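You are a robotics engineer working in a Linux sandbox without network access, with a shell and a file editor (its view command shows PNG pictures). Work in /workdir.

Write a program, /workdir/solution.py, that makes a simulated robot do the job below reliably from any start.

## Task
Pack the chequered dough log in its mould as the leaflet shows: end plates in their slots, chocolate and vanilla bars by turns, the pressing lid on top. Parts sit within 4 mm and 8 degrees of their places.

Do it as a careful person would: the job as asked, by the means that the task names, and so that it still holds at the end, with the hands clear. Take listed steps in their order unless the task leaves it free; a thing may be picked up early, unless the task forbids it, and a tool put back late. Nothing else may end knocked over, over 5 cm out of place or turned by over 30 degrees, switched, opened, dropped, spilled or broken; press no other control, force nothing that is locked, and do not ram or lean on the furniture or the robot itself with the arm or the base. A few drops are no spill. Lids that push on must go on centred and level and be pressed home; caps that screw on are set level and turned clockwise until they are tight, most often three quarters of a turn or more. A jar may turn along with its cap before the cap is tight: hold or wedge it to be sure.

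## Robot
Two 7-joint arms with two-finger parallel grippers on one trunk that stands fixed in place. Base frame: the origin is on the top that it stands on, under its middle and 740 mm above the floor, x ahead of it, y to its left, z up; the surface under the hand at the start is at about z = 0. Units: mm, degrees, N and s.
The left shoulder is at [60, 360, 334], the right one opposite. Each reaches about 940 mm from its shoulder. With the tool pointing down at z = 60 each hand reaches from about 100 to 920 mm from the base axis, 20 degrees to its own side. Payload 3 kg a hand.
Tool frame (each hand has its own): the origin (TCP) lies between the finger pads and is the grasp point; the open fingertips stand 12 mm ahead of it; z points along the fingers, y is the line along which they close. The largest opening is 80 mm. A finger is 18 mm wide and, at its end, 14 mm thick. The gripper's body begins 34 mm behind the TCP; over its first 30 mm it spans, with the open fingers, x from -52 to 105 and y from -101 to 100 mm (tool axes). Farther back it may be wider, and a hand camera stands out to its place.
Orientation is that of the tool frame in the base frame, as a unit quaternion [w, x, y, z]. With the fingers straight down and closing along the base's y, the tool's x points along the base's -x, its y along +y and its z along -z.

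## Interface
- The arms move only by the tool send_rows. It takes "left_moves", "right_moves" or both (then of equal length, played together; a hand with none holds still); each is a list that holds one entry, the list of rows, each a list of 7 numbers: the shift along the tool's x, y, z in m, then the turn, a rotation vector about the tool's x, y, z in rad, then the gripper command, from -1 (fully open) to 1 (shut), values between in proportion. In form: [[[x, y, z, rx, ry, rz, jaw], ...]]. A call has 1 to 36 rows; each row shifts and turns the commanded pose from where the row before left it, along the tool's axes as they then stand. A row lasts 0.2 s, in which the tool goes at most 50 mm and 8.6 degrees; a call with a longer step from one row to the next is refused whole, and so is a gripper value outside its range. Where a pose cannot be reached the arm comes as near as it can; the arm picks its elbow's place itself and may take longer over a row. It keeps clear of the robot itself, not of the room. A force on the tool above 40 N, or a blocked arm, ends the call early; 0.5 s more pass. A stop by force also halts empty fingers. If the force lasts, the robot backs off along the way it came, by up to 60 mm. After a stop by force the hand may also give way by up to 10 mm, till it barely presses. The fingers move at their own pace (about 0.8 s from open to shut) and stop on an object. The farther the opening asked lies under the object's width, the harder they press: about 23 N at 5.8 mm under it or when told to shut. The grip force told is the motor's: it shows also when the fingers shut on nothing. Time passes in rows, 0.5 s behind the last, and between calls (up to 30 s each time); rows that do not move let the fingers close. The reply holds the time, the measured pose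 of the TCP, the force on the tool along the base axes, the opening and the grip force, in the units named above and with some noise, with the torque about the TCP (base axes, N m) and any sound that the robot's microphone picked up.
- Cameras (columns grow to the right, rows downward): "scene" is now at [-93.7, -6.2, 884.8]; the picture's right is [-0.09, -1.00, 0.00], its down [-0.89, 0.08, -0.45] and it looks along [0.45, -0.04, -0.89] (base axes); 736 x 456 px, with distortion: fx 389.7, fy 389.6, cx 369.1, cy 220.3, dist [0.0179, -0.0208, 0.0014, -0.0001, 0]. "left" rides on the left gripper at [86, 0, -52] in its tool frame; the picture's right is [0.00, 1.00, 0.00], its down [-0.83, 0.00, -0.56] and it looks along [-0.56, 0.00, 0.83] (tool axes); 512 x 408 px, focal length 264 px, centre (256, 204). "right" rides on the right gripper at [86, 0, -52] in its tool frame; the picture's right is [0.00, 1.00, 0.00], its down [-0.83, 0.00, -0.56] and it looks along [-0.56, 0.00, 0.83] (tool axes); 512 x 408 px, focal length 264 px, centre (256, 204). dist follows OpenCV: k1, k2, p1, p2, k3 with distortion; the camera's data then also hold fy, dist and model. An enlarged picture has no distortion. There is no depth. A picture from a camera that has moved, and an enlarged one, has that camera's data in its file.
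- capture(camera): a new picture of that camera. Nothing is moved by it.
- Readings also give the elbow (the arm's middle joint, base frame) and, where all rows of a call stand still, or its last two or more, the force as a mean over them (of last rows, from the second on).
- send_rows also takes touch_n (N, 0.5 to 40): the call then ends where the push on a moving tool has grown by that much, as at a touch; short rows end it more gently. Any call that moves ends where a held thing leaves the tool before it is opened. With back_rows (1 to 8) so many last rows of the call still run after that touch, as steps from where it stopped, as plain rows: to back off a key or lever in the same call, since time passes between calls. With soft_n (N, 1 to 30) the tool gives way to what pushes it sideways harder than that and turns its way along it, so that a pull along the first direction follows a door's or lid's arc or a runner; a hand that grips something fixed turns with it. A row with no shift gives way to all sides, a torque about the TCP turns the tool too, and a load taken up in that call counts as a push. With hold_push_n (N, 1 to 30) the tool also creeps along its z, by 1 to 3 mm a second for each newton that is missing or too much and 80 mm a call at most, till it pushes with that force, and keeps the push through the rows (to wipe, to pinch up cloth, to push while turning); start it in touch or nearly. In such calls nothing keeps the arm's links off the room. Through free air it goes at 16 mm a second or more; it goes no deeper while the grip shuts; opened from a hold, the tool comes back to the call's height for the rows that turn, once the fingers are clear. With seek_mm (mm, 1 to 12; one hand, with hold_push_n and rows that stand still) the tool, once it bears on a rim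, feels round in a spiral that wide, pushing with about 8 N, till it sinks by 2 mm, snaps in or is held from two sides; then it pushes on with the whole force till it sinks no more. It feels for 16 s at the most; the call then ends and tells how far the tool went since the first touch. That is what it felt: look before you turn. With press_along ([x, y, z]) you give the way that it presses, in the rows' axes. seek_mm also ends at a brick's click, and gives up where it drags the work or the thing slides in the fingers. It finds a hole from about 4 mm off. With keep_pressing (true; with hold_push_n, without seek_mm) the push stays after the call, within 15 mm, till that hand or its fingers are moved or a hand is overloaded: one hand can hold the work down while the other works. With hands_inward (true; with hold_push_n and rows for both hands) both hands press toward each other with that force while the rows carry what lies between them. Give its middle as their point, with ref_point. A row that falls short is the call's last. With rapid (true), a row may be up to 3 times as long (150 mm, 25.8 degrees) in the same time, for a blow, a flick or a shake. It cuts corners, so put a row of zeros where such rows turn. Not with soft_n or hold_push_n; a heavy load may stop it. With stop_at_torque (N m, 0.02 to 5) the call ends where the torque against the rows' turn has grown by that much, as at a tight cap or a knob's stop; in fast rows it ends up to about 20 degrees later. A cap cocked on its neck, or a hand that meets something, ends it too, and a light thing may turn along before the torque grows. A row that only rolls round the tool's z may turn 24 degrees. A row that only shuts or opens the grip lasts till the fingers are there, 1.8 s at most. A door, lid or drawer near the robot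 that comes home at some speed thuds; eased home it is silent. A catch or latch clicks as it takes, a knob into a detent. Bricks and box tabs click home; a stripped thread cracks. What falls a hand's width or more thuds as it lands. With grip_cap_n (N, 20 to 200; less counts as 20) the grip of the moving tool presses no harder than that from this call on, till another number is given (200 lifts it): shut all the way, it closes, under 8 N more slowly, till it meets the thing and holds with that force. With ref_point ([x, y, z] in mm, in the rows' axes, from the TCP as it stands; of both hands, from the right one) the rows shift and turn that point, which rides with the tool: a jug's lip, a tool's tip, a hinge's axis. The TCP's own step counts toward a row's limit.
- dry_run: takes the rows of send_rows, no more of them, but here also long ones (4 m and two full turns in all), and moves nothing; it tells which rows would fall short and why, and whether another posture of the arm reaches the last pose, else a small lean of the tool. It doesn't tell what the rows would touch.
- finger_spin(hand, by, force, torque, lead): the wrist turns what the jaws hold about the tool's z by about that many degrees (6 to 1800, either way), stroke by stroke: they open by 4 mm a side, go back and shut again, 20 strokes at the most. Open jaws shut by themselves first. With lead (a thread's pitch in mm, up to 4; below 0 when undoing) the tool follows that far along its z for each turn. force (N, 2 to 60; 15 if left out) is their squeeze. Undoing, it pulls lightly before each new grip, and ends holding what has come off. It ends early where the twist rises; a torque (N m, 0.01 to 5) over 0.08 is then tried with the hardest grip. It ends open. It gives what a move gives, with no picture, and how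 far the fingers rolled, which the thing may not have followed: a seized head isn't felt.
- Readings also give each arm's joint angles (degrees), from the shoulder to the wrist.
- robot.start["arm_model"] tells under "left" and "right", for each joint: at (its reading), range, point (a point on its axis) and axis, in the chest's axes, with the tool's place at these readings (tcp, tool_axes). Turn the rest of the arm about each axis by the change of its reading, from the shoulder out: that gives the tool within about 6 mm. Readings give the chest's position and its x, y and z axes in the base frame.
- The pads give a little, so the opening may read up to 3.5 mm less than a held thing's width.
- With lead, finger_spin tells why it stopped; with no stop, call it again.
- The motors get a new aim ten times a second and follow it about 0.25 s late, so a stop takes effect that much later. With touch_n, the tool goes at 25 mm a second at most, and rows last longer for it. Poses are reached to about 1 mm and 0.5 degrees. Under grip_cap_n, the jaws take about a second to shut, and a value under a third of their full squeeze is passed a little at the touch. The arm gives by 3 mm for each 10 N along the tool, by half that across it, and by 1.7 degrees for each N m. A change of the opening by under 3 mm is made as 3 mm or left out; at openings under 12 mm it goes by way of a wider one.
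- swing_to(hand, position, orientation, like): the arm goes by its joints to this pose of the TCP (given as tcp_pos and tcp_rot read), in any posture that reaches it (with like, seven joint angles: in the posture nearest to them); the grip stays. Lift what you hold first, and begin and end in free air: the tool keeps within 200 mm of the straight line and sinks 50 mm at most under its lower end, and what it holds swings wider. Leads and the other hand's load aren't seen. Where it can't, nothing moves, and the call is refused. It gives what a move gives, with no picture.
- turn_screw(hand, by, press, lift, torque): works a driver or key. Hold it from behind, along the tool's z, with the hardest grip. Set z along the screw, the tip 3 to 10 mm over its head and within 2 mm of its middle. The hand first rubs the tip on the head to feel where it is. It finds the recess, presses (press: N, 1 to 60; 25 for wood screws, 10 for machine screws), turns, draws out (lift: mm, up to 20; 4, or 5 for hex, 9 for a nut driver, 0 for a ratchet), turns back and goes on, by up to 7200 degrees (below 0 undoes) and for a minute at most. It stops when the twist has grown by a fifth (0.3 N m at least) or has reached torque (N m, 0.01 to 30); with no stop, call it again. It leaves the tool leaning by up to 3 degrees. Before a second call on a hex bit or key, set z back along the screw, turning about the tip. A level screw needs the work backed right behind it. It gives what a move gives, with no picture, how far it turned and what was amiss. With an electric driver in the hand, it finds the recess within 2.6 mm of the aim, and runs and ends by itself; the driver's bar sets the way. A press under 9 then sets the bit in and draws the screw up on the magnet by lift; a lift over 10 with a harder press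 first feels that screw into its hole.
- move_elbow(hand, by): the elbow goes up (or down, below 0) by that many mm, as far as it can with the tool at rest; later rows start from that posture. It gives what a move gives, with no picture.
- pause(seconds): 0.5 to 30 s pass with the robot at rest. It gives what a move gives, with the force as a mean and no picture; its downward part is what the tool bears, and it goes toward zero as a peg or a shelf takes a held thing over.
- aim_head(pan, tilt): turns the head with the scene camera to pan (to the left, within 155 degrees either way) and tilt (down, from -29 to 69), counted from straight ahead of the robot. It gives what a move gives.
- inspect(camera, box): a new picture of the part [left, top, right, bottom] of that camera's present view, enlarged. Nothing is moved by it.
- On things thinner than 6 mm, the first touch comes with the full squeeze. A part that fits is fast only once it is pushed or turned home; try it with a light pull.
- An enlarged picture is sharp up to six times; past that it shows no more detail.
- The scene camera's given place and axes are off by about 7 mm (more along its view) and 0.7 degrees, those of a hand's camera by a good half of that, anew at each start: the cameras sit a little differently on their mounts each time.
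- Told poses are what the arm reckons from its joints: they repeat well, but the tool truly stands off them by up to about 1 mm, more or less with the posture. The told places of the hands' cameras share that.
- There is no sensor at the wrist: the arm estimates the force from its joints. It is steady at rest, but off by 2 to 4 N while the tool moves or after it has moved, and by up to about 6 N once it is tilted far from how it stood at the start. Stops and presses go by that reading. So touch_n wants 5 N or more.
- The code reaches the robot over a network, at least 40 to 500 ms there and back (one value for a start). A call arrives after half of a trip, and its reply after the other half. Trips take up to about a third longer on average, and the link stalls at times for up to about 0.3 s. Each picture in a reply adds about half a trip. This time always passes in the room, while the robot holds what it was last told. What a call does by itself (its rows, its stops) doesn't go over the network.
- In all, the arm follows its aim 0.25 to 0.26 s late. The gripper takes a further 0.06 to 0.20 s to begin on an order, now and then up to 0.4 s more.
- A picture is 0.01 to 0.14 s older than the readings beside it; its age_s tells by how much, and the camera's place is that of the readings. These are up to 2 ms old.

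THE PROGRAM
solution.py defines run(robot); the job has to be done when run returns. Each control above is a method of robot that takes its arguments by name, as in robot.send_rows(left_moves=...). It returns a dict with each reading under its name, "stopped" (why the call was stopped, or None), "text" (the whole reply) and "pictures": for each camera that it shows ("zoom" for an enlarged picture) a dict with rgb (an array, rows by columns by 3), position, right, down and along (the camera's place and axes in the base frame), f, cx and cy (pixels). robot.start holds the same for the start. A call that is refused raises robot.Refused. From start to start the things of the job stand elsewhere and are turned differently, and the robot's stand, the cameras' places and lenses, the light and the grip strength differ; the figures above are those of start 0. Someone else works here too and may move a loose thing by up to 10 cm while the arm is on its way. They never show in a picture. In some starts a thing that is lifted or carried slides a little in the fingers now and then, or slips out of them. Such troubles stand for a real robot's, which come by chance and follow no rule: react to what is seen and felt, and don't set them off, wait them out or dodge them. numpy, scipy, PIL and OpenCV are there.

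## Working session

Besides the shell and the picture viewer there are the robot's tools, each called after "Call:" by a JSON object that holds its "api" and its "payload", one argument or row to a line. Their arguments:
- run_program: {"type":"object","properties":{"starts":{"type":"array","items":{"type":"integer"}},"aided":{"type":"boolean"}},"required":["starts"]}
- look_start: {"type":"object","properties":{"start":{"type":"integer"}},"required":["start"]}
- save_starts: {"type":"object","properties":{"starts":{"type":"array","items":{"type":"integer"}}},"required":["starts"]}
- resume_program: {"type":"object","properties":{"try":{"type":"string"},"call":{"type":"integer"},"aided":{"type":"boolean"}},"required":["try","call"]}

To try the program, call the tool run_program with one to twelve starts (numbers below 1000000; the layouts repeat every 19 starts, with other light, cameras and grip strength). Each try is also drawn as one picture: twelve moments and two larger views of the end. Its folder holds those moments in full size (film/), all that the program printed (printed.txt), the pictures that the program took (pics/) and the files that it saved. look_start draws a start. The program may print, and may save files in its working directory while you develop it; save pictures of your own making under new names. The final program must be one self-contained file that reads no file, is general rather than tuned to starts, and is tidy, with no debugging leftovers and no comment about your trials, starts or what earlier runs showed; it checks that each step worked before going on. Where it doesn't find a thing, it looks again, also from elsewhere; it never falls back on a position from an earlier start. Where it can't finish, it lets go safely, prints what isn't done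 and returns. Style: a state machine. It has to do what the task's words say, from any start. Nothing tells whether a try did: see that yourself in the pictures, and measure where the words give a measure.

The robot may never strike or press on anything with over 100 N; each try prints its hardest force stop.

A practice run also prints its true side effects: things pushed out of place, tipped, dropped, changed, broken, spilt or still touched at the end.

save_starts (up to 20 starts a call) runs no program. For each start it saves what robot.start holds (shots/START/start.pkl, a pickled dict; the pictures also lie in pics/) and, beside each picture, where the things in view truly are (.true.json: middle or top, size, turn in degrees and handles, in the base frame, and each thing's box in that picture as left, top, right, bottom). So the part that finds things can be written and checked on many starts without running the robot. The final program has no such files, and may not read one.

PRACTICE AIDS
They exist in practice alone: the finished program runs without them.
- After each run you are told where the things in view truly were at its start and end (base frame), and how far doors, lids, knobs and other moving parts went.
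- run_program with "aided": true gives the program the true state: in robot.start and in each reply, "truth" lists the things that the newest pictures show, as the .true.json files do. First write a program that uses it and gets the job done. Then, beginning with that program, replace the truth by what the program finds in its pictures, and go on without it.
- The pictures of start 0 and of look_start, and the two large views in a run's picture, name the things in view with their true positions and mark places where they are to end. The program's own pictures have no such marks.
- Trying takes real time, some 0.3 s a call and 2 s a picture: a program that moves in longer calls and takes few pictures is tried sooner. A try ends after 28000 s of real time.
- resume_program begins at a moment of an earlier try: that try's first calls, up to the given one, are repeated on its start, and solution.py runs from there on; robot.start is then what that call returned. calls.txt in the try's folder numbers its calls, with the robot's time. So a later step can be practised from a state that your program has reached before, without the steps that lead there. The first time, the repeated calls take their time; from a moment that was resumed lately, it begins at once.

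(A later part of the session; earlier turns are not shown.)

```bash
cd /workdir; cat build.sh; wc -l src/*; cat src/a_geometry.py src/b_shapes.py
```

```text
cd /workdir; case "$1" in final) cat src/*.py;; "") cat src/*.py dev/debug.py;; *) cat src/*.py dev/debug.py dev/$1.py;; esac > solution.py; python -m py_compile solution.py && wc -l solution.py
  254 src/a_geometry.py
  164 src/b_shapes.py
  401 src/c_vision.py
  140 src/d_bench.py
  141 src/e_arm.py
  328 src/f_plan.py
  340 src/g_job.py
 1768 total
"""Packs the chequered dough log: two end plates, nine bars by turns, then the pressing lid.

Lengths are in mm, angles in degrees. Poses are 4 x 4 matrices in the base frame.
"""
import collections
import contextlib
import functools
import itertools

import cv2
import numpy as np
from scipy.optimize import linprog
from scipy.spatial import ConvexHull
from scipy.spatial.transform import Rotation

X, Y, Z = np.eye(3)
SIGNS = (-1, 1)


# ---------------------------------------------------------------- geometry

def unit(v):
    v = np.asarray(v, float)
    return v / np.maximum(np.linalg.norm(v, axis=-1, keepdims=True), 1e-12)


def dot(a, b):
    return np.sum(a * b, axis=-1)


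def apply(R, v):
    return np.einsum('...ij,...j->...i', R, v)


def turn(axis, degrees):
    """Rotation matrix (or a stack of them) about a unit axis."""
    K, a = np.cross(np.eye(3), axis), np.radians(degrees)[..., None, None]
    return np.eye(3) + np.sin(a) * K + (1 - np.cos(a)) * (K @ K)


def turn_vector(R):
    return Rotation.from_matrix(R).as_rotvec(degrees=True)


def turn_by(vector):
    return Rotation.from_rotvec(vector, degrees=True).as_matrix()


def angle_about(axis, a, b):
    """The turn about an axis that takes direction a to direction b."""
    return np.degrees(np.arctan2(dot(axis, np.cross(a, b)), dot(a, b) - dot(axis, a) * dot(axis, b)))


def frame(p=(0, 0, 0), R=np.eye(3)):
    T = np.eye(4)
    T[:3, :3], T[:3, 3] = R, p
    return T


def flat(x, y, z, yaw=0.0):
    return frame((x, y, z), turn(Z, yaw))


def inverse(T):
    return frame(-T[:3, :3].T @ T[:3, 3], T[:3, :3].T)


def carry(T, points):
    return np.asarray(points, float) @ T[:3, :3].T + T[:3, 3]


def raised(T, by):
    return frame((0, 0, by)) @ T


def at_height(T, z):
    return raised(T, z - T[2, 3])


def yaw_of(T):
    return angle_about(Z, X, T[:3, 0])


def levelled(T):
    return flat(*T[:3, 3], yaw_of(T))


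def tilt_of(T):
    return np.degrees(np.arccos(min(1.0, abs(T[2, 2]))))


def apart(A, B):
    """Distance and angle between two poses."""
    return np.linalg.norm(A[:3, 3] - B[:3, 3]), np.linalg.norm(turn_vector(A[:3, :3].T @ B[:3, :3]))


def between(A, B, share):
    return frame(A[:3, 3] + share * (B - A)[:3, 3], A[:3, :3] @ turn_by(share * turn_vector(A[:3, :3].T @ B[:3, :3])))


def glide(way, step=25.0, twist=7.5):
    """Poses in even, straight steps through the corners of a way, without its first."""
    poses = []
    for A, B in zip(way, way[1:]):
        n = int(np.ceil(max(*np.divide(apart(A, B), (step, twist)), 1)))
        poses += [between(A, B, share) for share in np.arange(1, n + 1) / n]
    return poses


DOWNWARD = frame(R=np.diag([-1.0, 1, -1]))
TWINS = np.array([frame(R=np.diag(signs)) for signs in ((1, 1, 1), (-1, -1, 1), (1, -1, -1), (-1, 1, -1))])     # a box looks the same so


def nearest_twin(pose, to):
    """Of a pose and the same turned end for end or upside down, the one that is turned most like another."""
    return min(pose @ TWINS, key=lambda twin: apart(twin, to)[1])


class Boxes:
    """A set of boxes, each with a pose and half sizes: the bulk of things, to keep clear of."""

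    def __init__(self, poses=(), halves=()):
        self.poses, self.halves = np.reshape(poses, (-1, 4, 4)), np.reshape(halves, (-1, 3))

    @classmethod
    def spanning(cls, *spans):
        """Boxes from their (low, high) along x, y and z."""
        spans = np.array(spans, float)
        return cls([frame(s.mean(1)) for s in spans], np.ptp(spans, axis=2) / 2)

    def __add__(self, other):
        return Boxes(np.concatenate([self.poses, other.poses]), np.concatenate([self.halves, other.halves]))

    def at(self, *poses):
        """A copy of these boxes at each of the poses."""
        return Boxes(np.array(poses)[:, None] @ self.poses, np.tile(self.halves, (len(poses), 1)))

    @property
    def corners(self):
        local = self.halves[:, None] * list(itertools.product(SIGNS, repeat=3))
        return (apply(self.poses[:, None, :3, :3], local) + self.poses[:, None, :3, 3]).reshape(-1, 3)

    def grown(self, by):
        return Boxes(self.poses, self.halves + by)

    def tall(self):
        """The table, and the boxes that are high enough for an arm's links to meet."""
        keep = self.corners[:, 2].reshape(-1, 8).max(1) > 40
        return Boxes(self.poses[keep], self.halves[keep]) + TABLE

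    def local(self, points):
        return np.einsum('bji,...bj->...bi', self.poses[:, :3, :3], points[..., None, :] - self.poses[:, :3, 3])

    def distance(self, points):
        """From each point to the nearest box."""
        return np.linalg.norm(np.maximum(np.abs(self.local(points)) - self.halves, 0), axis=-1).min(-1, initial=1e3)

    def top(self, points):
        """At each point, how high the boxes reach that begin under it; 0 where there are none."""
        ends = np.stack([sign * self.halves - self.local(points) for sign in SIGNS]) / (self.poses[:, 2, :3] + 1e-9)
        low, high = ends.min(0).max(-1), ends.max(0).min(-1)
        return np.where(low < np.minimum(high, 0), high + points[..., 2:], 0).max(-1, initial=0)

    def gap(self, other, far=60.0):
        """The least gap to other boxes by their separating planes, below 0 where they overlap."""
        offset = other.poses[None, :, :3, 3] - self.poses[:, None, :3, 3]
        reach = np.linalg.norm(self.halves, axis=1)[:, None] + np.linalg.norm(other.halves, axis=1)
        i, j = np.nonzero(np.linalg.norm(offset, axis=2) - reach < far)
        A, B = self.poses[i, :3, :3], other.poses[j, :3, :3]
        a, b = A.swapaxes(1, 2), B.swapaxes(1, 2)
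        crossed = np.cross(a[:, :, None], b[:, None]).reshape(-1, 9, 3)
        crossed = np.where(np.linalg.norm(crossed, axis=2, keepdims=True) > 1e-3, unit(crossed), a[:, :1])
        n = np.concatenate([a, b, crossed], 1)
        gaps = np.abs(apply(n, offset[i, j])) - apply(np.abs(n @ A), self.halves[i]) - apply(np.abs(n @ B), other.halves[j])
        return gaps.max(1, initial=-1e3).min(initial=far)


TABLE = Boxes.spanning(((-2000, 2000), (-2000, 2000), (-100, 0)))


def two_turns(w1, w2, a, b, sign):
    """Angles about the square axes w2, then w1, that take vector a to vector b."""
    s, t = dot(w1, b), dot(w2, a)
    with np.errstate(invalid='ignore'):
        u = sign * np.sqrt(dot(a, a) - s * s - t * t)
    c = s[..., None] * w1 + t[..., None] * w2 + u[..., None] * np.cross(w1, w2)
    return angle_about(w1, c, b), angle_about(w2, a, c)


class Kinematics:
    """Forward and inverse kinematics of one arm, from the robot's own description."""

    def __init__(self, model, chest):
        self.at = np.array(model['at'], float)
        self.low, self.high = np.array(model['range'], float).T
        self.point = np.array(model['point'], float) + chest
        self.axis = unit(model['axis'])
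        self.tcp = np.array(model['tcp'], float) + chest
        self.tool = Rotation.from_matrix(np.array(model['tool_axes'], float).T).as_matrix()

    def forward(self, q):
        """Joint points, joint axes, TCP and tool axes for a stack of postures."""
        q = np.atleast_2d(q)
        R, t = np.tile(np.eye(3), (len(q), 1, 1)), np.zeros((len(q), 3))
        points, axes = [], []
        for j in range(7):
            points.append(R @ self.point[j] + t)
            axes.append(R @ self.axis[j])
            R = R @ turn(self.axis[j], q[:, j] - self.at[j])
            t = points[-1] - R @ self.point[j]
        return np.stack(points, 1), np.stack(axes, 1), R @ self.tcp + t, R @ self.tool

    def poses(self, q):
        return [frame(p, R) for p, R in zip(*self.forward(q)[2:])]

    def postures(self, T, step=5.0):
        """All postures within the joint ranges that reach a pose, for each step of the last joint."""
        w, (S, E, W, F) = self.axis, self.point[[1, 3, 5, 6]]
        R = T[:3, :3] @ self.tool.T
        d7 = np.arange(self.low[6], self.high[6], step) - self.at[6]
        G = R @ turn(w[6], -d7)
        wrist = T[:3, 3] + R @ (F - self.tcp) + G @ (W - F)
        a, b = np.linalg.norm(S - E), np.linalg.norm(W - E)
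        cosine = (a * a + b * b - dot(wrist - S, wrist - S)) / (2 * a * b)
        ok = np.abs(cosine) < 1
        d7, G, wrist = d7[ok], G[ok], wrist[ok]
        bend = angle_about(w[3], S - E, W - E)
        d4 = np.sign(bend) * np.degrees(np.arccos(cosine[ok])) - bend
        R4 = turn(w[3], d4)
        shoulder = E - W + apply(R4.swapaxes(1, 2), S - E)
        found = []
        for flip in SIGNS:
            d5, d6 = two_turns(w[4], w[5], apply(G.swapaxes(1, 2), S - wrist), shoulder, flip)
            rest = G @ (R4 @ turn(w[4], np.nan_to_num(d5)) @ turn(w[5], np.nan_to_num(d6))).swapaxes(1, 2)
            for side in SIGNS:
                d1, d2 = two_turns(w[0], w[1], w[2], rest @ w[2], side)
                first = turn(w[0], np.nan_to_num(d1)) @ turn(w[1], np.nan_to_num(d2))
                d3 = angle_about(w[2], w[1], first.swapaxes(1, 2) @ rest @ w[1])
                found.append(np.stack([d1, d2, d3, d4, d5, d6, d7], 1) + self.at)
        middle = (self.low + self.high) / 2
        q = (np.concatenate(found) - middle + 180) % 360 - 180 + middle
        return q[self.slack(q) > 0]

    def slack(self, q):
        """Degrees to the nearest joint limit."""
        return np.minimum(q - self.low, self.high - q).min(-1)

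    def step(self, chain, T):
        """The least joint motion that takes the tool of each chain (as forward gives them) to a near pose."""
        points, axes, tcp, tool = chain
        spin = np.cross(tool.swapaxes(1, 2), T[:3, :3].T).sum(1) / 2
        miss = np.hstack([(T[:3, 3] - tcp) / 300, spin])
        J = np.concatenate([np.cross(axes, tcp[:, None] - points) / 300, axes], 2)
        return np.degrees(J @ np.linalg.solve(J.swapaxes(1, 2) @ J + 1e-4 * np.eye(6), miss[..., None]))[..., 0]


# ---------------------------------------------------------------- the things of the job

def block(*spans, bevel=0.0):
    """Corners of a box from its (low, high) along x, y and z, with all edges bevelled."""
    spans = np.array(spans, float)
    half = np.ptp(spans, axis=1) / 2 - bevel * (1 - np.eye(3))
    return np.concatenate([spans.mean(1) + half * s for s in itertools.product(SIGNS, repeat=3)])


def faces_of(corners):
    """The planes (outward normal, offset) that bound a convex solid."""
    return np.unique(ConvexHull(corners).equations.round(7) + 0.0, axis=0)


class Edges:
    """Evenly spread points on the edges of convex solids, each with the two faces that meet there."""

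    def __init__(self, solids, spacing):
        rows = []
        for corners in solids:
            faces = faces_of(corners)
            on = np.abs(corners @ faces[:, :3].T + faces[:, 3]) < 1e-3
            for i, j in itertools.combinations(range(len(faces)), 2):
                ends, along = corners[on[:, i] & on[:, j]], unit(np.cross(faces[i, :3], faces[j, :3]))
                length = np.ptp(ends @ along) if len(ends) else 0
                n = max(int(length / spacing + 0.6), 9 * (length > 4 * spacing))
                rows += [(ends[np.argmin(ends @ along)] + along * length * (k + 0.5) / n, along, faces[i, :3], faces[j, :3])
                         for k in range(n)]
        self.point, self.along, self.first, self.second = np.array(rows).swapaxes(0, 1)

    def facing(self, eye):
        """How far an eye (or each of a stack) stands before the first and the second face."""
        return [eye @ n.T - dot(n, self.point) for n in (self.first, self.second)]


class Shape:
    """A kind of thing.

    solids: its convex pieces; bulk: boxes round them; outline: a plain solid, or several, to search by;
    tint: the mix of log red, green and blue in which it stands out; creases: whether inner edges show well.
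    """

    def __init__(self, name, solids, bulk, outline=None, tint=None, creases=False, spacing=3.0):
        self.name, self.bulk, self.tint, self.creases = name, Boxes.spanning(*bulk), tint, creases
        self.height = -self.bulk.corners[:, 2].min()     # of its origin over what it stands on
        self.faces = [faces_of(s) for s in solids]
        self.edges = Edges(solids, spacing)
        self.outline = Edges(outline or [block(*bulk[0])], 7 * spacing)


class Thing:
    """A shape at a pose, whether it has fallen and may lie anyhow, and from how far it was seen."""

    def __init__(self, shape, pose, tumbled=False):
        self.shape, self.pose, self.tumbled, self.seen_from = shape, pose, tumbled, np.inf

    @property
    def bulk(self):
        return self.shape.bulk.at(self.pose)

    def hides(self, points, eye, skin):
        """Which of the points this thing, grown by skin, hides from an eye."""
        local, origin = carry(inverse(self.pose), points), carry(inverse(self.pose), eye)
        hidden = np.zeros(len(points), bool)
        for faces in self.shape.faces:
            start = local @ faces[:, :3].T + faces[:, 3] - skin
            rate = (origin - local) @ faces[:, :3].T
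            meet = -start / np.where(np.abs(rate) < 1e-9, 1e-9, rate)
            hidden |= np.where(rate < 0, meet, 0).max(1).clip(0) < np.where(rate < 0, 1, meet).min(1).clip(None, 1)
        return hidden


BAR_LENGTH, BAR_SIDE = 120.0, 18.0
FLOOR, RIM = 20.0, 86.0                      # the mould's floor and the tops of its posts
WALL, SLOT, GAP = 28.0, 64.5, 24.0           # from its middle to the walls, the slots and the posts' inner ends
LANE = 18.7                                  # from its middle to that of a side bar
PLATE_HEIGHT, LID_HEIGHT = 82.0, 36.0
PLATE_TOP, BOARD_TOP = FLOOR + PLATE_HEIGHT, 10.0


def bar_shape(name, tint, width=BAR_SIDE):
    span = [(-size / 2, size / 2) for size in (BAR_LENGTH, width, BAR_SIDE)]
    return Shape(name, [block(*span, bevel=1.5)], [span], tint=tint)


def plate_shape():
    h = PLATE_HEIGHT / 2
    span = (-32.5, 32.5), (-2.5, 2.5), (-h, h)
    solid = np.concatenate([block(*span[:2], (2.5 - h, h - 2.5)), block((-31.3, 31.3), (-1.3, 1.3), span[2])])
    return Shape('end plate', [solid], [span], tint=(-0.5, 0, 0.5))


def lid_shape():
    h = LID_HEIGHT / 2
    slab, handle = ((-60, 60), (-27, 27), (-h, 10 - h)), ((-30, 30), (-9, 9), (10.2 - h, h))
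    rounded = block(*handle[:2], (6 - h, h), bevel=3.0).clip((-99, -99, 10.2 - h))
    return Shape('pressing lid', [block(*slab, bevel=2.0), rounded], [slab, handle],
                 outline=[block(*slab[:2], (9 - h, 10 - h)), block(*handle)])


def mould_shape():
    base = (-90, 90), (-55, 55), (0, FLOOR)
    solids, bulk = [block(*base)], [base]
    for a, b in itertools.product(SIGNS, repeat=2):
        for ends, face in (((GAP, SLOT - 3), WALL), ((SLOT - 3, SLOT + 3), WALL + 5), ((SLOT + 3, 80), WALL)):
            section = (face, FLOOR + 0.2), (face, RIM - 3), (face + 2, RIM), (44, RIM), (44, FLOOR + 0.2)
            solids.append(np.array([(a * x, b * y, z) for x in ends for y, z in section], float))
        bulk.append((sorted((a * GAP, a * 80)), sorted((b * WALL, b * 44)), (FLOOR, RIM)))
    return Shape('mould', solids, bulk, outline=[block(*span) for span in bulk], creases=True, spacing=4.0)


def board_shape():
    span = (-110, 110), (-130, 130), (0, BOARD_TOP)
    return Shape('board', [block(*span, bevel=2.0)], [span], tint=(-1.5, 0, 1.5), spacing=5.0)


def stand_shape():
    cheeks = [((-40, 40), sides, (0, 14)) for sides in ((-10, -3), (3, 10))]
    return Shape('stand', [block(*span) for span in cheeks], cheeks)


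def upper_arm_shape():
    """A parked arm from its shoulder to its elbow."""
    shoulder, elbow = ((-60, 60), (-120, 120), (-60, 60)), ((-290, -160), (-120, 120), (160, 290))
    return Shape('upper arm', [np.concatenate([block(*span, bevel=35) for span in (shoulder, elbow)])], [shoulder], spacing=50.0)


def leaflet_shape():
    """A leaning sheet, with the middle of its lower edge as origin and its back to y."""
    lean, span = frame(R=turn(X, -27.3)), ((-210, 210), (0, 3), (0, 297))
    sheet = carry(lean, block(*span))
    shape = Shape('leaflet', [sheet], [((-210, 210), (130, 193), (0, 240))], outline=[sheet], creases=True, spacing=6.0)
    shape.bulk += Boxes.spanning(span).at(lean)
    return shape


@functools.cache
def hand_shape(opening):
    """The gripper in its tool frame; of its solids only the fingers show in its camera."""
    fingers = [((-10.5, 10.5), sorted((s * opening / 2, s * (opening / 2 + thickness))), along)
               for s in SIGNS for thickness, along in ((14, (-5, 12)), (26, (-34, -5)))]
    body = [((-20, 20), (-103, 103), (-50, -34)), ((-25, 25), (-104, 104), (-105, -50)), ((-32, 32), (-70, 70), (-105, -50)),
            ((-52, -30), (-16, 16), (-80, -44)), ((-45, 45), (-45, 45), (-200, -105))]
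    camera = [((30, 85), (-24, 24), (-95, -59)), ((85, 105), (-24, 24), (-95, -47))]
    return Shape('hand', [block(*span) for span in fingers], fingers + body + camera)


def stands_of(part):
    """An end plate that is upright on the bench has a stand; other parts have none."""
    return [Thing(STAND, raised(levelled(part.pose), -PLATE.height))] if part.shape is PLATE and not part.tumbled else []


def bulk_of(things):
    return sum((thing.bulk for thing in things), Boxes())


CHOCOLATE, VANILLA = bar_shape('chocolate bar', (1.2, -1.5, 0)), bar_shape('vanilla bar', (-0.6, 1.8, -0.7))
PLATE, LID, MOULD, LEAFLET = plate_shape(), lid_shape(), mould_shape(), leaflet_shape()
BOARD, STAND, UPPER_ARM = board_shape(), stand_shape(), upper_arm_shape()
FIXTURES = MOULD, LEAFLET, BOARD
HUES = {CHOCOLATE: (0.15, -0.07), VANILLA: (-0.05, 0.1)}     # as they differ from the hue of the mould's posts
SQUEEZED = {bar: bar_shape(bar.name, bar.tint, 17.25) for bar in (CHOCOLATE, VANILLA)}     # dough gives between the fingers
```

```bash
cd /workdir; cat src/e_arm.py
```

```text
# ---------------------------------------------------------------- the arms

class Arm:
    """One arm with its gripper and camera."""

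    PARK = np.array([0.0, -45, 0, 115, 0, 110, 0])
    CAMERA_PLACE = 86.4, 0, -52.2
    HAND_ENDS = np.array([[0, 104, -40], [0, -104, -40], [0, 104, -95], [0, -104, -95], [105, 0, -60], [0, 0, 0]], float)
    RADII = np.array([60.0] * 4 + [10.0] * 6)     # of the two wrist joints, the forearm, the elbow and the hand's ends

    def __init__(self, robot, name):
        self.robot, self.name, self.opening = robot, name, 80.0
        self.joints = Kinematics(robot.start['arm_model'][name], np.array(robot.start['chest position']))
        self.shoulder = self.joints.point[1]
        parked = Boxes.spanning(((-65, 65), (-130, 130), (-65, 65)), ((-250, 300), (-110, 110), (230, 700)))
        self.other_arm = parked.at(frame(self.shoulder * (1, -1, 1)))
        self.camera, self.bias = Camera(robot, name), np.zeros(3)
        self.read(robot.start)
        self.mount = frame(self.CAMERA_PLACE, (inverse(self.pose) @ Camera.pose_in(robot.start['pictures'][name]))[:3, :3])

    def read(self, reply, asked=None):
        """Takes in a reply. Rows go on from the commanded pose: the one asked for, if the tool has got there."""
        w, x, y, z = reply[f'{self.name}_tcp_rot']
        self.pose = frame(reply[f'{self.name}_tcp_pos'] + self.bias, Rotation.from_quat([x, y, z, w]).as_matrix())
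        self.q, self.width = np.array(reply[f'{self.name}_joint angles']), reply[f'{self.name}_grip_width']
        self.holds = self.width > 1.5 and reply[f'{self.name}_grasp_force'] > 0.3
        reached = asked is not None and not reply['stopped'] and max(apart(asked, self.pose)) < 2
        self.commanded = between(asked, self.pose, 0.3) if reached else self.pose
        return reply['stopped']

    @property
    def hand(self):
        return Thing(hand_shape(round(self.width)), self.pose)

    def look(self, points, tiles=1):
        """A view from the hand; from then on the tool's place is reckoned as that view's camera tells it."""
        view = self.camera.look(self.pose @ self.mount, points, tiles)
        shift = (view.told @ inverse(self.mount) - self.pose)[:3, 3]
        self.bias, self.pose, self.commanded = self.bias + shift, frame(shift) @ self.pose, frame(shift) @ self.commanded
        return view

    def rows(self, poses):
        steps = [inverse(A) @ B for A, B in zip([self.commanded] + poses, poses)]
        return [[*(S[:3, 3] / 1000).tolist(), *np.radians(turn_vector(S[:3, :3])).tolist(), 1 - self.opening / 40] for S in steps]

    def try_move(self, *way, step=25.0, **options):
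        """Moves the tool straight from pose to pose; gives why it was stopped, if it was."""
        poses, stopped = glide([self.commanded, *way], step), None
        while poses and not stopped:
            part, poses = poses[:36], poses[36:]
            stopped = self.read(self.robot.send_rows(**{f'{self.name}_moves': [self.rows(part)]}, **options), part[-1])
        return stopped

    def move(self, *way, step=25.0):
        stopped = self.try_move(*way, step=step)
        if stopped or max(apart(self.pose, way[-1])) > 4:
            raise Setback(stopped or f'the {self.name} arm fell short')

    def ease(self, pose):
        """Moves the tool gently to a pose; a touch just before it counts as being there."""
        stopped = self.try_move(pose, touch_n=7)
        if max(apart(self.pose, pose)) > 2.5 or (stopped and 'force' not in stopped):
            raise Setback(stopped or f'the {self.name} arm fell short')

    def can_follow(self, way):
        """Whether the robot finds that the tool can go along a way from where it is."""
        rows = self.rows(glide([self.commanded, *way], 150, 45))
        verdict = self.robot.dry_run(**{f'{self.name}_moves': [rows[:36]]})
        return not verdict.get(f'{self.name} hand would fall short')

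    def set_jaws(self, opening):
        self.opening = opening
        return self.try_move(self.commanded)

    def ready_jaws(self, opening):
        """Opens the empty jaws from fully shut: they move in whole mm from there, so that a soft grip comes out exact."""
        self.set_jaws(0.0)
        self.set_jaws(opening)

    def room(self, chain, tall):
        """For each chain, how many mm the arm keeps from the robot's own body and from tall things."""
        points, _, tcp, tool = chain
        limbs = np.stack([points[:, 6], points[:, 5], (points[:, 5] + points[:, 3]) / 2, points[:, 3]], 1)
        balls = np.concatenate([limbs, tcp[:, None] + apply(tool[:, None], self.HAND_ENDS)], 1)
        room = self.other_arm.distance(balls)
        room[:, 1:4] = np.minimum(room[:, 1:4], tall.distance(limbs[:, 1:]))
        columns = [(self.shoulder * (1, side, height), radius) for side in SIGNS for height, radius in ((1, 85), (0.35, 102))]
        for top, radius in columns + [((0, 0, 900), 35)]:
            room = np.minimum(room, np.linalg.norm(np.maximum(balls - top, (-1e4, -1e4, 0)), axis=-1) - radius)
        return (room - self.RADII).min(1)

    def follow(self, q, way, tall):
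        """Takes postures along a way of the tool; gives the margin that each keeps, in degrees, and its last posture."""
        q, margin = q.copy(), np.full(len(q), 30.0)
        for pose in glide(way + way[-1:], 35, 11):
            live = margin > 0
            if not live.any():
                break
            chain = self.joints.forward(q[live])
            step = self.joints.step(chain, pose)
            q[live] += step
            margin[live] = np.min([margin[live], self.joints.slack(q[live]), self.room(chain, tall) / 2, 35 - np.abs(step).max(1)], 0)
        return margin, q

    def through(self, way_in, way_on, tall):
        """The postures in which the tool can come along one way and go on by another: the first, their margins, the last."""
        q = self.joints.postures(way_in[-1], 6)
        margin, first = self.follow(q, way_in[::-1], tall)
        onward, last = self.follow(q[margin > 3], way_in[-1:] + way_on, tall)
        return first[margin > 3], np.minimum(margin[margin > 3], onward), last

    def swing(self, goal, obstacles):
        """Takes the empty hand to a posture through free air, if need be by way of folded postures."""
        def path(route, step):
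            legs = zip([self.q] + route, route)
            return [q for a, b in legs for q in np.linspace(a, b, int(np.ceil(np.abs(b - a).max() / step)) + 1)[1:]]

        def toll(route):
            q = np.array(path(route, 4))
            gap = min(hand_shape(80).bulk.at(*self.joints.poses(q)).gap(obstacles), self.room(self.joints.forward(q), obstacles).min() + 30)
            return len(q) + 20 * max(0, 50 - gap)

        for attempt in range(3):
            if np.abs(goal - self.q).max() < 3:
                return
            here, there = (np.array([q[0], *self.PARK[1:6], q[6]]) for q in (self.q, goal))
            route = sorted([[goal], [here, goal], [there, goal], [here, there, goal]], key=toll)[attempt]
            with contextlib.suppress(self.robot.Refused):
                for q in path(route, 50 / (1 + attempt)):
                    self.swing_to(q)
                return
        raise Setback(f'the {self.name} arm finds no way')

    def swing_to(self, q):
        pose = self.joints.poses(q)[0]
        x, y, z, w = Rotation.from_matrix(pose[:3, :3]).as_quat().tolist()
        stopped = self.read(self.robot.swing_to(hand=self.name, position=pose[:3, 3].tolist(), orientation=[w, x, y, z], like=q.tolist()))
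        if stopped:
            raise Setback(stopped)
```

```bash
cd /workdir; cat src/f_plan.py
```

```text
# ---------------------------------------------------------------- planning

class Hold:
    """A way to hold a kind of part by its two faces.

    height: of the TCP over its middle; thickness: between the fingers; shut: the opening that holds it;
    pitches: by which the tool may lean; offset: of the TCP toward the side that it leans to.
    """

    yaw = 0

    def __init__(self, height, thickness, shut, pitches, offset=0.0):
        self.height, self.thickness, self.shut, self.pitches, self.offset = height, thickness, shut, pitches, offset
        self.loose = thickness + 10

    def reach(self, pitch):
        return self.offset

    def grip(self, twin, pitch):
        """The tool's pose in the part's frame."""
        upright = TWINS[twin] @ flat(0, 0, self.height + abs(pitch) / 20, self.yaw) @ DOWNWARD
        return upright @ frame((-np.sign(pitch) * self.reach(pitch), 0, 0), turn(Y, pitch))


class EdgeHold(Hold):
    """A way to hold a plate across its width; with no offset, the fingertips reach just to the middle of its thickness."""

    yaw = 90

    def reach(self, pitch):
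        return self.offset + np.abs(turn(Y, pitch)[0]) @ (10.5, 0, 12)


BAR_HOLD = Hold(13.5, 18, 17.45, (0, -10, 10, -20, 20, -30, 30))     # any tighter would dent the dough
HOLDS = {CHOCOLATE: [BAR_HOLD], VANILLA: [BAR_HOLD], LID: [Hold(9, 18, 0, (0, -15, 15))],
         PLATE: [Hold(33, 5, 0, (0, -10, 10)), Hold(31, 5, 0, (-30, 30, -45, 45, -60, 60, -75, 75), 18), EdgeHold(32, 65, 0, (-30, 30, -45, 45), -5)]}
PINCHES = [EdgeHold(height, 65, 0, (-90, 90, -75, 75, -105, 105, -60, 60), -0.6) for height in (-4, 12, 28)]     # for a plate on its face
CARRY, CHECK = PLATE_TOP + 20, 200.0     # how high a carried part's underside goes, and the TCP for a look into the mould
NEAR, FAR = 45.0, 190.0                  # how far behind its grasp the hand looks at a part
LONGEST_DROP = 14.0
AWKWARD = 45.0                           # the cost of a plan from which a nudge first may pay


def backed(tool, by, aside=0.0):
    return tool @ frame((0, aside, -by))


def overlook(spot, tool):
    """The upright pose with the tool's yaw from which its camera looks down on a spot."""
    return flat(*spot[:2, 3], CHECK, angle_about(Z, Y, tool[:3, 1])) @ DOWNWARD @ frame((-30, 0, 0))


def lean_of(tool):
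    """By how much a tool points otherwise than straight down."""
    return np.degrees(np.arccos(np.clip(-tool[2, 2], -1, 1)))


def posture_costs(q, margin):
    """What postures cost for being twisted and for the small margin that they keep on a way."""
    return np.where(margin > 3, 2 * np.maximum(15 - margin, 0) + np.abs(q[:, [0, 2, 4]]).sum(1) / 40, np.inf)


class Plan:
    """How an arm takes a part to a seat.

    grip: the tool's pose in the part's frame; play: how much wider than the part the jaws come, and aside: how far off centre;
    sense: which way round the tool turns on the way; posture: the arm's at the first pose; cost: how awkward it all is.
    """

    def __init__(self, arm, part, hold, grip, play, aside):
        self.arm, self.part, self.hold, self.grip, self.aside = arm, part, hold, grip, aside
        self.opening = hold.thickness + play
        self.seat = self.sense = self.posture = self.cost = self.manner = None

    @property
    def grasp(self):
        return backed(self.part.pose @ self.grip, 0, self.aside)

    @property
    def load(self):
        """The bulk of the hand with the part in it."""
        return hand_shape(self.hold.thickness).bulk + self.part.shape.bulk.at(inverse(self.grip))

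    def level(self, tool, height):
        """The tool's pose at the level where its load's underside is at a height."""
        return raised(tool, height - self.load.at(tool).corners[:, 2].min())

    def way_in(self):
        return [backed(self.grasp, FAR, 40), backed(self.grasp, NEAR), self.grasp]

    def way_up(self):
        free = raised(self.grasp, 20)
        return [free, self.level(free, max(CARRY, self.part.bulk.corners[:, 2].min() + 30))]

    def way_over(self, start):
        """From a pose at carrying height to the same height over the seat."""
        end, middle = self.level(self.seat @ self.grip, CARRY), 150 * self.sense
        yaw = (angle_about(Z, start[:3, 1], end[:3, 1]) - middle + 180) % 360 - 180 + middle
        rest = turn_vector(start[:3, :3].T @ turn(Z, -yaw) @ end[:3, :3])
        way = [frame(start[:3, 3] + s * (end - start)[:3, 3], turn(Z, s * yaw) @ start[:3, :3] @ turn_by(s * rest))
               for s in (0.25, 0.5, 0.75)]
        return [max(pose, self.level(pose, CARRY), key=lambda T: T[2, 3]) for pose in way] + [end]

    def pick_gap(self, obstacles):
        """How clear the open hand stays of other things on its way in and up."""
        return hand_shape(self.opening).bulk.at(*glide(self.way_in() + self.way_up(), 25)).gap(obstacles, 8)

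    def drop(self, obstacles):
        """How far over the seat the part has to be let go for the hand to be clear."""
        hand = (hand_shape(self.hold.thickness).bulk + hand_shape(self.hold.loose).bulk).at(self.seat @ self.grip)
        drop = 1.0
        while drop <= LONGEST_DROP and (lack := 1.4 - hand.at(frame((0, 0, drop))).gap(obstacles, 5)) > 0.05:
            drop += max(lack, 0.5)
        return drop

    def way_on(self, start, drop):
        """From carrying height to the seat and up again."""
        way, release = self.way_over(start), raised(self.seat @ self.grip, drop)
        return way + [release, way[-1], overlook(self.seat, release)]

    def way_ahead(self, obstacles):
        """All that follows the first look at the part."""
        way_up = self.way_up()
        return self.way_in()[1:] + way_up + self.way_on(way_up[-1], self.drop(obstacles))

    def route(self, seat, obstacles):
        """Chooses the seat's twin, sense and posture; gives what they cost in drop and joint margins, infinite if none will do."""
        way_up, tall, best = self.way_up(), obstacles.tall(), (np.inf, None, None, None)
        first, margin, q = self.arm.through(self.way_in(), way_up, tall)
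        seats = [twin for twin in seat @ TWINS if lean_of(twin @ self.grip) < 95]
        for self.seat, self.sense in itertools.product(seats, SIGNS) if (margin > 3).any() else ():
            drop = self.drop(obstacles)
            way = way_up[-1:] + self.way_on(way_up[-1], drop)
            if drop > LONGEST_DROP or self.load.at(*glide(way[:5], 40, 15)).gap(obstacles, 8) < 8:
                continue
            least = np.minimum(margin, self.arm.follow(q, way, tall)[0])
            costs = posture_costs(first, least) + drop / 2 + apart(way[0], way[1])[1] / 15
            best = min(best, (costs.min(), self.seat, self.sense, first[costs.argmin()]), key=lambda option: option[0])
        cost, self.seat, self.sense, self.posture = best
        return cost


def clearest_pick(arm, part, hold, grip, obstacles):
    """Of the ways to come at a part for this grip, the plainest that keeps the hand clear; and its cost."""
    best = np.inf, None
    for play, aside, toll in (10, 0, 0), (5, 0, 6), (14, -4, 8), (14, 4, 8):
        if toll < best[0]:
            plan = Plan(arm, part, hold, grip, play, aside)
            gap = plan.pick_gap(obstacles)
            if gap > 1.5:
                best = min(best, (toll + 3 * (8 - gap), plan), key=lambda option: option[0])
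    return best


def manner_of(part, *details):
    """A name for a way of getting at a part where it lies, to count how often that was tried."""
    return *np.round(part.pose[:2, 3] / 40), *details


def best_plan(bench, arms, parts, seat, holds=None):
    """The cheapest plan that takes one of the parts to a seat, or None; what was tried before costs more."""
    def options():
        for arm, part, twin in itertools.product(arms, parts, range(len(TWINS))):
            stretch = abs(np.linalg.norm((part.pose[:3, 3] - arm.shoulder)[:2]) - 430)
            for hold in holds or HOLDS[part.shape]:
                for pitch in hold.pitches:
                    grip, manner = hold.grip(twin, pitch), manner_of(part, arm, hold, twin, pitch)
                    if (lean := lean_of(part.pose @ grip)) < 70:
                        yield max(min(map(lean_of, seat @ TWINS @ grip)), lean - 20) / 2 + stretch / 40 + 15 * bench.tried[manner], manner, arm, part, hold, grip

    best, least = None, np.inf
    for toll, manner, arm, part, hold, grip in sorted(options(), key=lambda option: option[0]):
        if toll + 12 > least:
            break
        obstacles = bench.bulk(part)
        cost, plan = clearest_pick(arm, part, hold, grip, obstacles)
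        if toll + cost + 12 < least:
            plan.cost = toll + cost + plan.route(seat, obstacles)
            if plan.cost < least:
                best, least, plan.manner = plan, plan.cost, manner
    return best


class Push:
    """How an arm shoves a part along one of its own axes, with the fingers shut.

    heading, length: of the shove; yaw, lean: of the tool against it; rise: of the fingertips over the middle of the part's side.
    """

    opening = shut = 0.0

    def __init__(self, part, heading, length, yaw, lean, rise):
        self.part, self.heading, self.length, self.yaw, self.lean, self.rise = part, heading, length, yaw, lean, rise
        self.arm = self.posture = self.cost = self.manner = None

    def track(self):
        """The part's poses on its way, as seen from above."""
        return [self.part.pose, frame(self.length * levelled(self.part.pose)[:3, :3] @ self.heading) @ self.part.pose]

    def stroke(self, obstacles=None):
        """The tool's poses from the start of the shove to its end, and backed off from there."""
        body, hand, way = self.part.bulk, hand_shape(0).bulk, levelled(self.part.pose)[:3, :3] @ self.heading
        side = carry(body.poses[0], -self.heading * body.halves[0])
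        start = flat(*(side - 22 * way), angle_about(Z, X, way)) @ frame(R=turn_by(self.lean) @ turn(Z, self.yaw)) @ backed(DOWNWARD, 12)
        start = raised(start, side[2] + self.rise - hand.at(start).corners[:, 2].min())
        travel = self.length + hand.at(start).gap(body)
        return [frame(way * by) @ start for by in (0, travel, travel - 6)]

    def way_in(self):
        start = self.stroke()[0]
        return [backed(start, FAR), raised(start, 70), start]

    def way_ahead(self, obstacles):
        stroke = self.stroke(obstacles)
        clear = raised(stroke[-1], 30)
        return [self.way_in()[1], *stroke, clear, backed(clear, 140)]

    def pick_gap(self, obstacles):
        """How clear the hand stays of other things, and of the part while it comes down."""
        hand, way_in = hand_shape(self.opening).bulk, self.way_in()
        way = way_in[:1] + self.way_ahead(obstacles)
        return min(hand.at(*glide(way, 15)).gap(obstacles, 8), hand.at(*glide(way_in, 15)).gap(self.part.bulk, 8))


class Drag(Push):
    """How an arm draws a bar out of a tight corner by one end, while the other end trails.

    swing: by which the bar first turns about its trailing end; length: by which it then goes along itself, toward heading.
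    """

    HOLD = Hold(11.5, BAR_SIDE, BAR_HOLD.shut, (0, -15, 15, -30, 30, -45, 45))
    opening, shut = HOLD.loose, HOLD.shut

    def __init__(self, part, heading, length, swing, yaw, lean):
        super().__init__(part, heading, length, yaw, lean, 35.0)
        self.swing, self.grip = swing, frame(46 * heading + abs(lean[0]) / 4 * Z, turn(X, lean[0])) @ self.HOLD.grip(yaw // 180, lean[1])

    def track(self):
        heel = frame(carry(self.part.pose, -BAR_LENGTH / 2 * self.heading))
        poses = [heel @ flat(0, 0, 0, yaw) @ inverse(heel) @ self.part.pose for yaw in np.linspace(0, self.swing, 4)]
        return poses + [frame(self.length * levelled(poses[-1])[:3, :3] @ self.heading) @ poses[-1]]

    def stroke(self, obstacles):
        """The tool's poses from the grasp to the release, and backed off from there."""
        *poses, end = self.track()
        release = raised(come_to_rest(self.part.shape, at_height(end, 25), obstacles) @ self.grip, 3)
        return [self.way_in()[-1], *[raised(T, self.rise) for T in (*poses @ self.grip, release)], release, backed(release, 25)]

    def way_in(self):
        near = backed(self.part.pose @ self.grip, NEAR)
        return [raised(near, 120), near, self.part.pose @ self.grip]


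def best_manner(bench, arms, part, manners):
    """Of the ways to give a part one nudge, each with its toll, the cheapest that an arm can follow; or None."""
    best, least, obstacles = None, np.inf, bench.bulk(part)
    for toll, nudge in manners:
        if toll + 6 < least and (gap := nudge.pick_gap(obstacles)) > 2.5:
            for arm in arms:
                manner = manner_of(part, arm, nudge.yaw, str(nudge.lean))
                first, margin, _ = arm.through(nudge.way_in(), nudge.way_ahead(obstacles)[2:], obstacles.tall())
                costs = posture_costs(first, margin) + toll + 2 * max(5 - gap, 0) + 15 * bench.tried[manner]
                if costs.min(initial=np.inf) < least:
                    best, least = nudge, costs.min()
                    nudge.arm, nudge.posture, nudge.cost, nudge.manner = arm, first[costs.argmin()], least, manner
    return best


def pushes(part, heading, length):
    half = part.shape.bulk.halves[0, 2]
    leans = [0 * X] + [sign * by * axis for by in (12, 25, 42) for axis in (X, Y) for sign in SIGNS]
    for lean, rise, yaw in itertools.product(leans, (5 - half, half - 4.5), (0, -90, 90)):
        yield np.abs(lean).max() / 2 + (rise + half) / 3, Push(part, heading, length, yaw, lean, rise)


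def drags(part, heading, length, swing):
    for roll, pitch, yaw in itertools.product((0, -15, 15), Drag.HOLD.pitches, (0, 180)):
        yield abs(roll) / 2 + abs(pitch) / 4, Drag(part, heading, length, swing, yaw, (roll, pitch))


def slide(part, track, obstacles, lift):
    """Where a part comes to lie after a track; None if something that it cannot climb by lift is in its way."""
    pose = part.pose
    for ahead in glide(track, 10):
        pose = frame((*(ahead - pose)[:2, 3], 0)) @ frame(pose[:3, 3], turn(Z, yaw_of(ahead) - yaw_of(pose)) @ pose[:3, :3])
        if part.shape.bulk.at(raised(pose, lift)).gap(obstacles) < 0:
            return None
        pose = come_to_rest(part.shape, raised(pose, lift - 3), obstacles)
    return pose


def nudges(bench, arms, part):
    """For each push and drag that a part has room for: how cramped it would then lie, where, and the ways to go about it."""
    obstacles, hold = bench.bulk(part), HOLDS[part.shape][0]
    kinds = [(pushes, 3, choice) for choice in itertools.product((X, -X, Y, -Y), (40, 70, 100)) if part.shape is not PLATE]
    kinds += [(drags, 13, choice) for choice in itertools.product((X, -X), (0, 50, 100), (0, -30, 30, -55, 55)) if hold is BAR_HOLD]
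    for manners, lift, choice in kinds:
        end = slide(part, next(manners(part, *choice))[1].track(), obstacles, lift)
        if end is not None and max(apart(end, part.pose)) > 20:
            gap = max(hand_shape(hold.loose).bulk.at(end @ hold.grip(twin, 0)).gap(obstacles, 8) for twin in (0, 1))
            near = min(np.linalg.norm((end[:3, 3] - arm.shoulder)[:2]) for arm in arms)
            cramped = 3 * (8 - gap) + max(280 - near, 0) / 3 + apart(end, bench.mould.pose)[0] / 30
            yield cramped + tilt_of(end) / 2 + sum(apart(end, part.pose)) / 15, end, part, manners(part, *choice)


def best_nudge(bench, arms, parts, seat, least=np.inf):
    """The nudge after which one of the parts is easiest to take to a seat, or else lies most in the open; or None."""
    best, weighed = None, 0
    for cramped, end, part, manners in sorted((option for part in parts for option in nudges(bench, arms, part)), key=lambda o: o[0]):
        nudge = best_manner(bench, arms, part, manners) if weighed < 5 else None
        if nudge:
            start, part.pose = part.pose, end
            plan = best_plan(bench, arms, [part], seat)
            part.pose, weighed = start, weighed + (1 if plan else 0.5)
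            cost = (nudge.cost + cramped) / 3 + (plan.cost if plan else 200)
            if cost < least:
                best, least = nudge, cost
    return best


def lane_push(bench, arms, part, place):
    """The shove that takes a bar which lies in the right layer over to its place, or None."""
    off = carry(inverse(part.pose), bench.aim(place)[:3, 3])
    if part.shape in (PLATE, LID) or abs(off[2]) > 4 or abs(off[1]) < 2.5:
        return None
    return best_manner(bench, arms, part, pushes(part, np.sign(off[1]) * Y, abs(off[1]) - 0.5))
```

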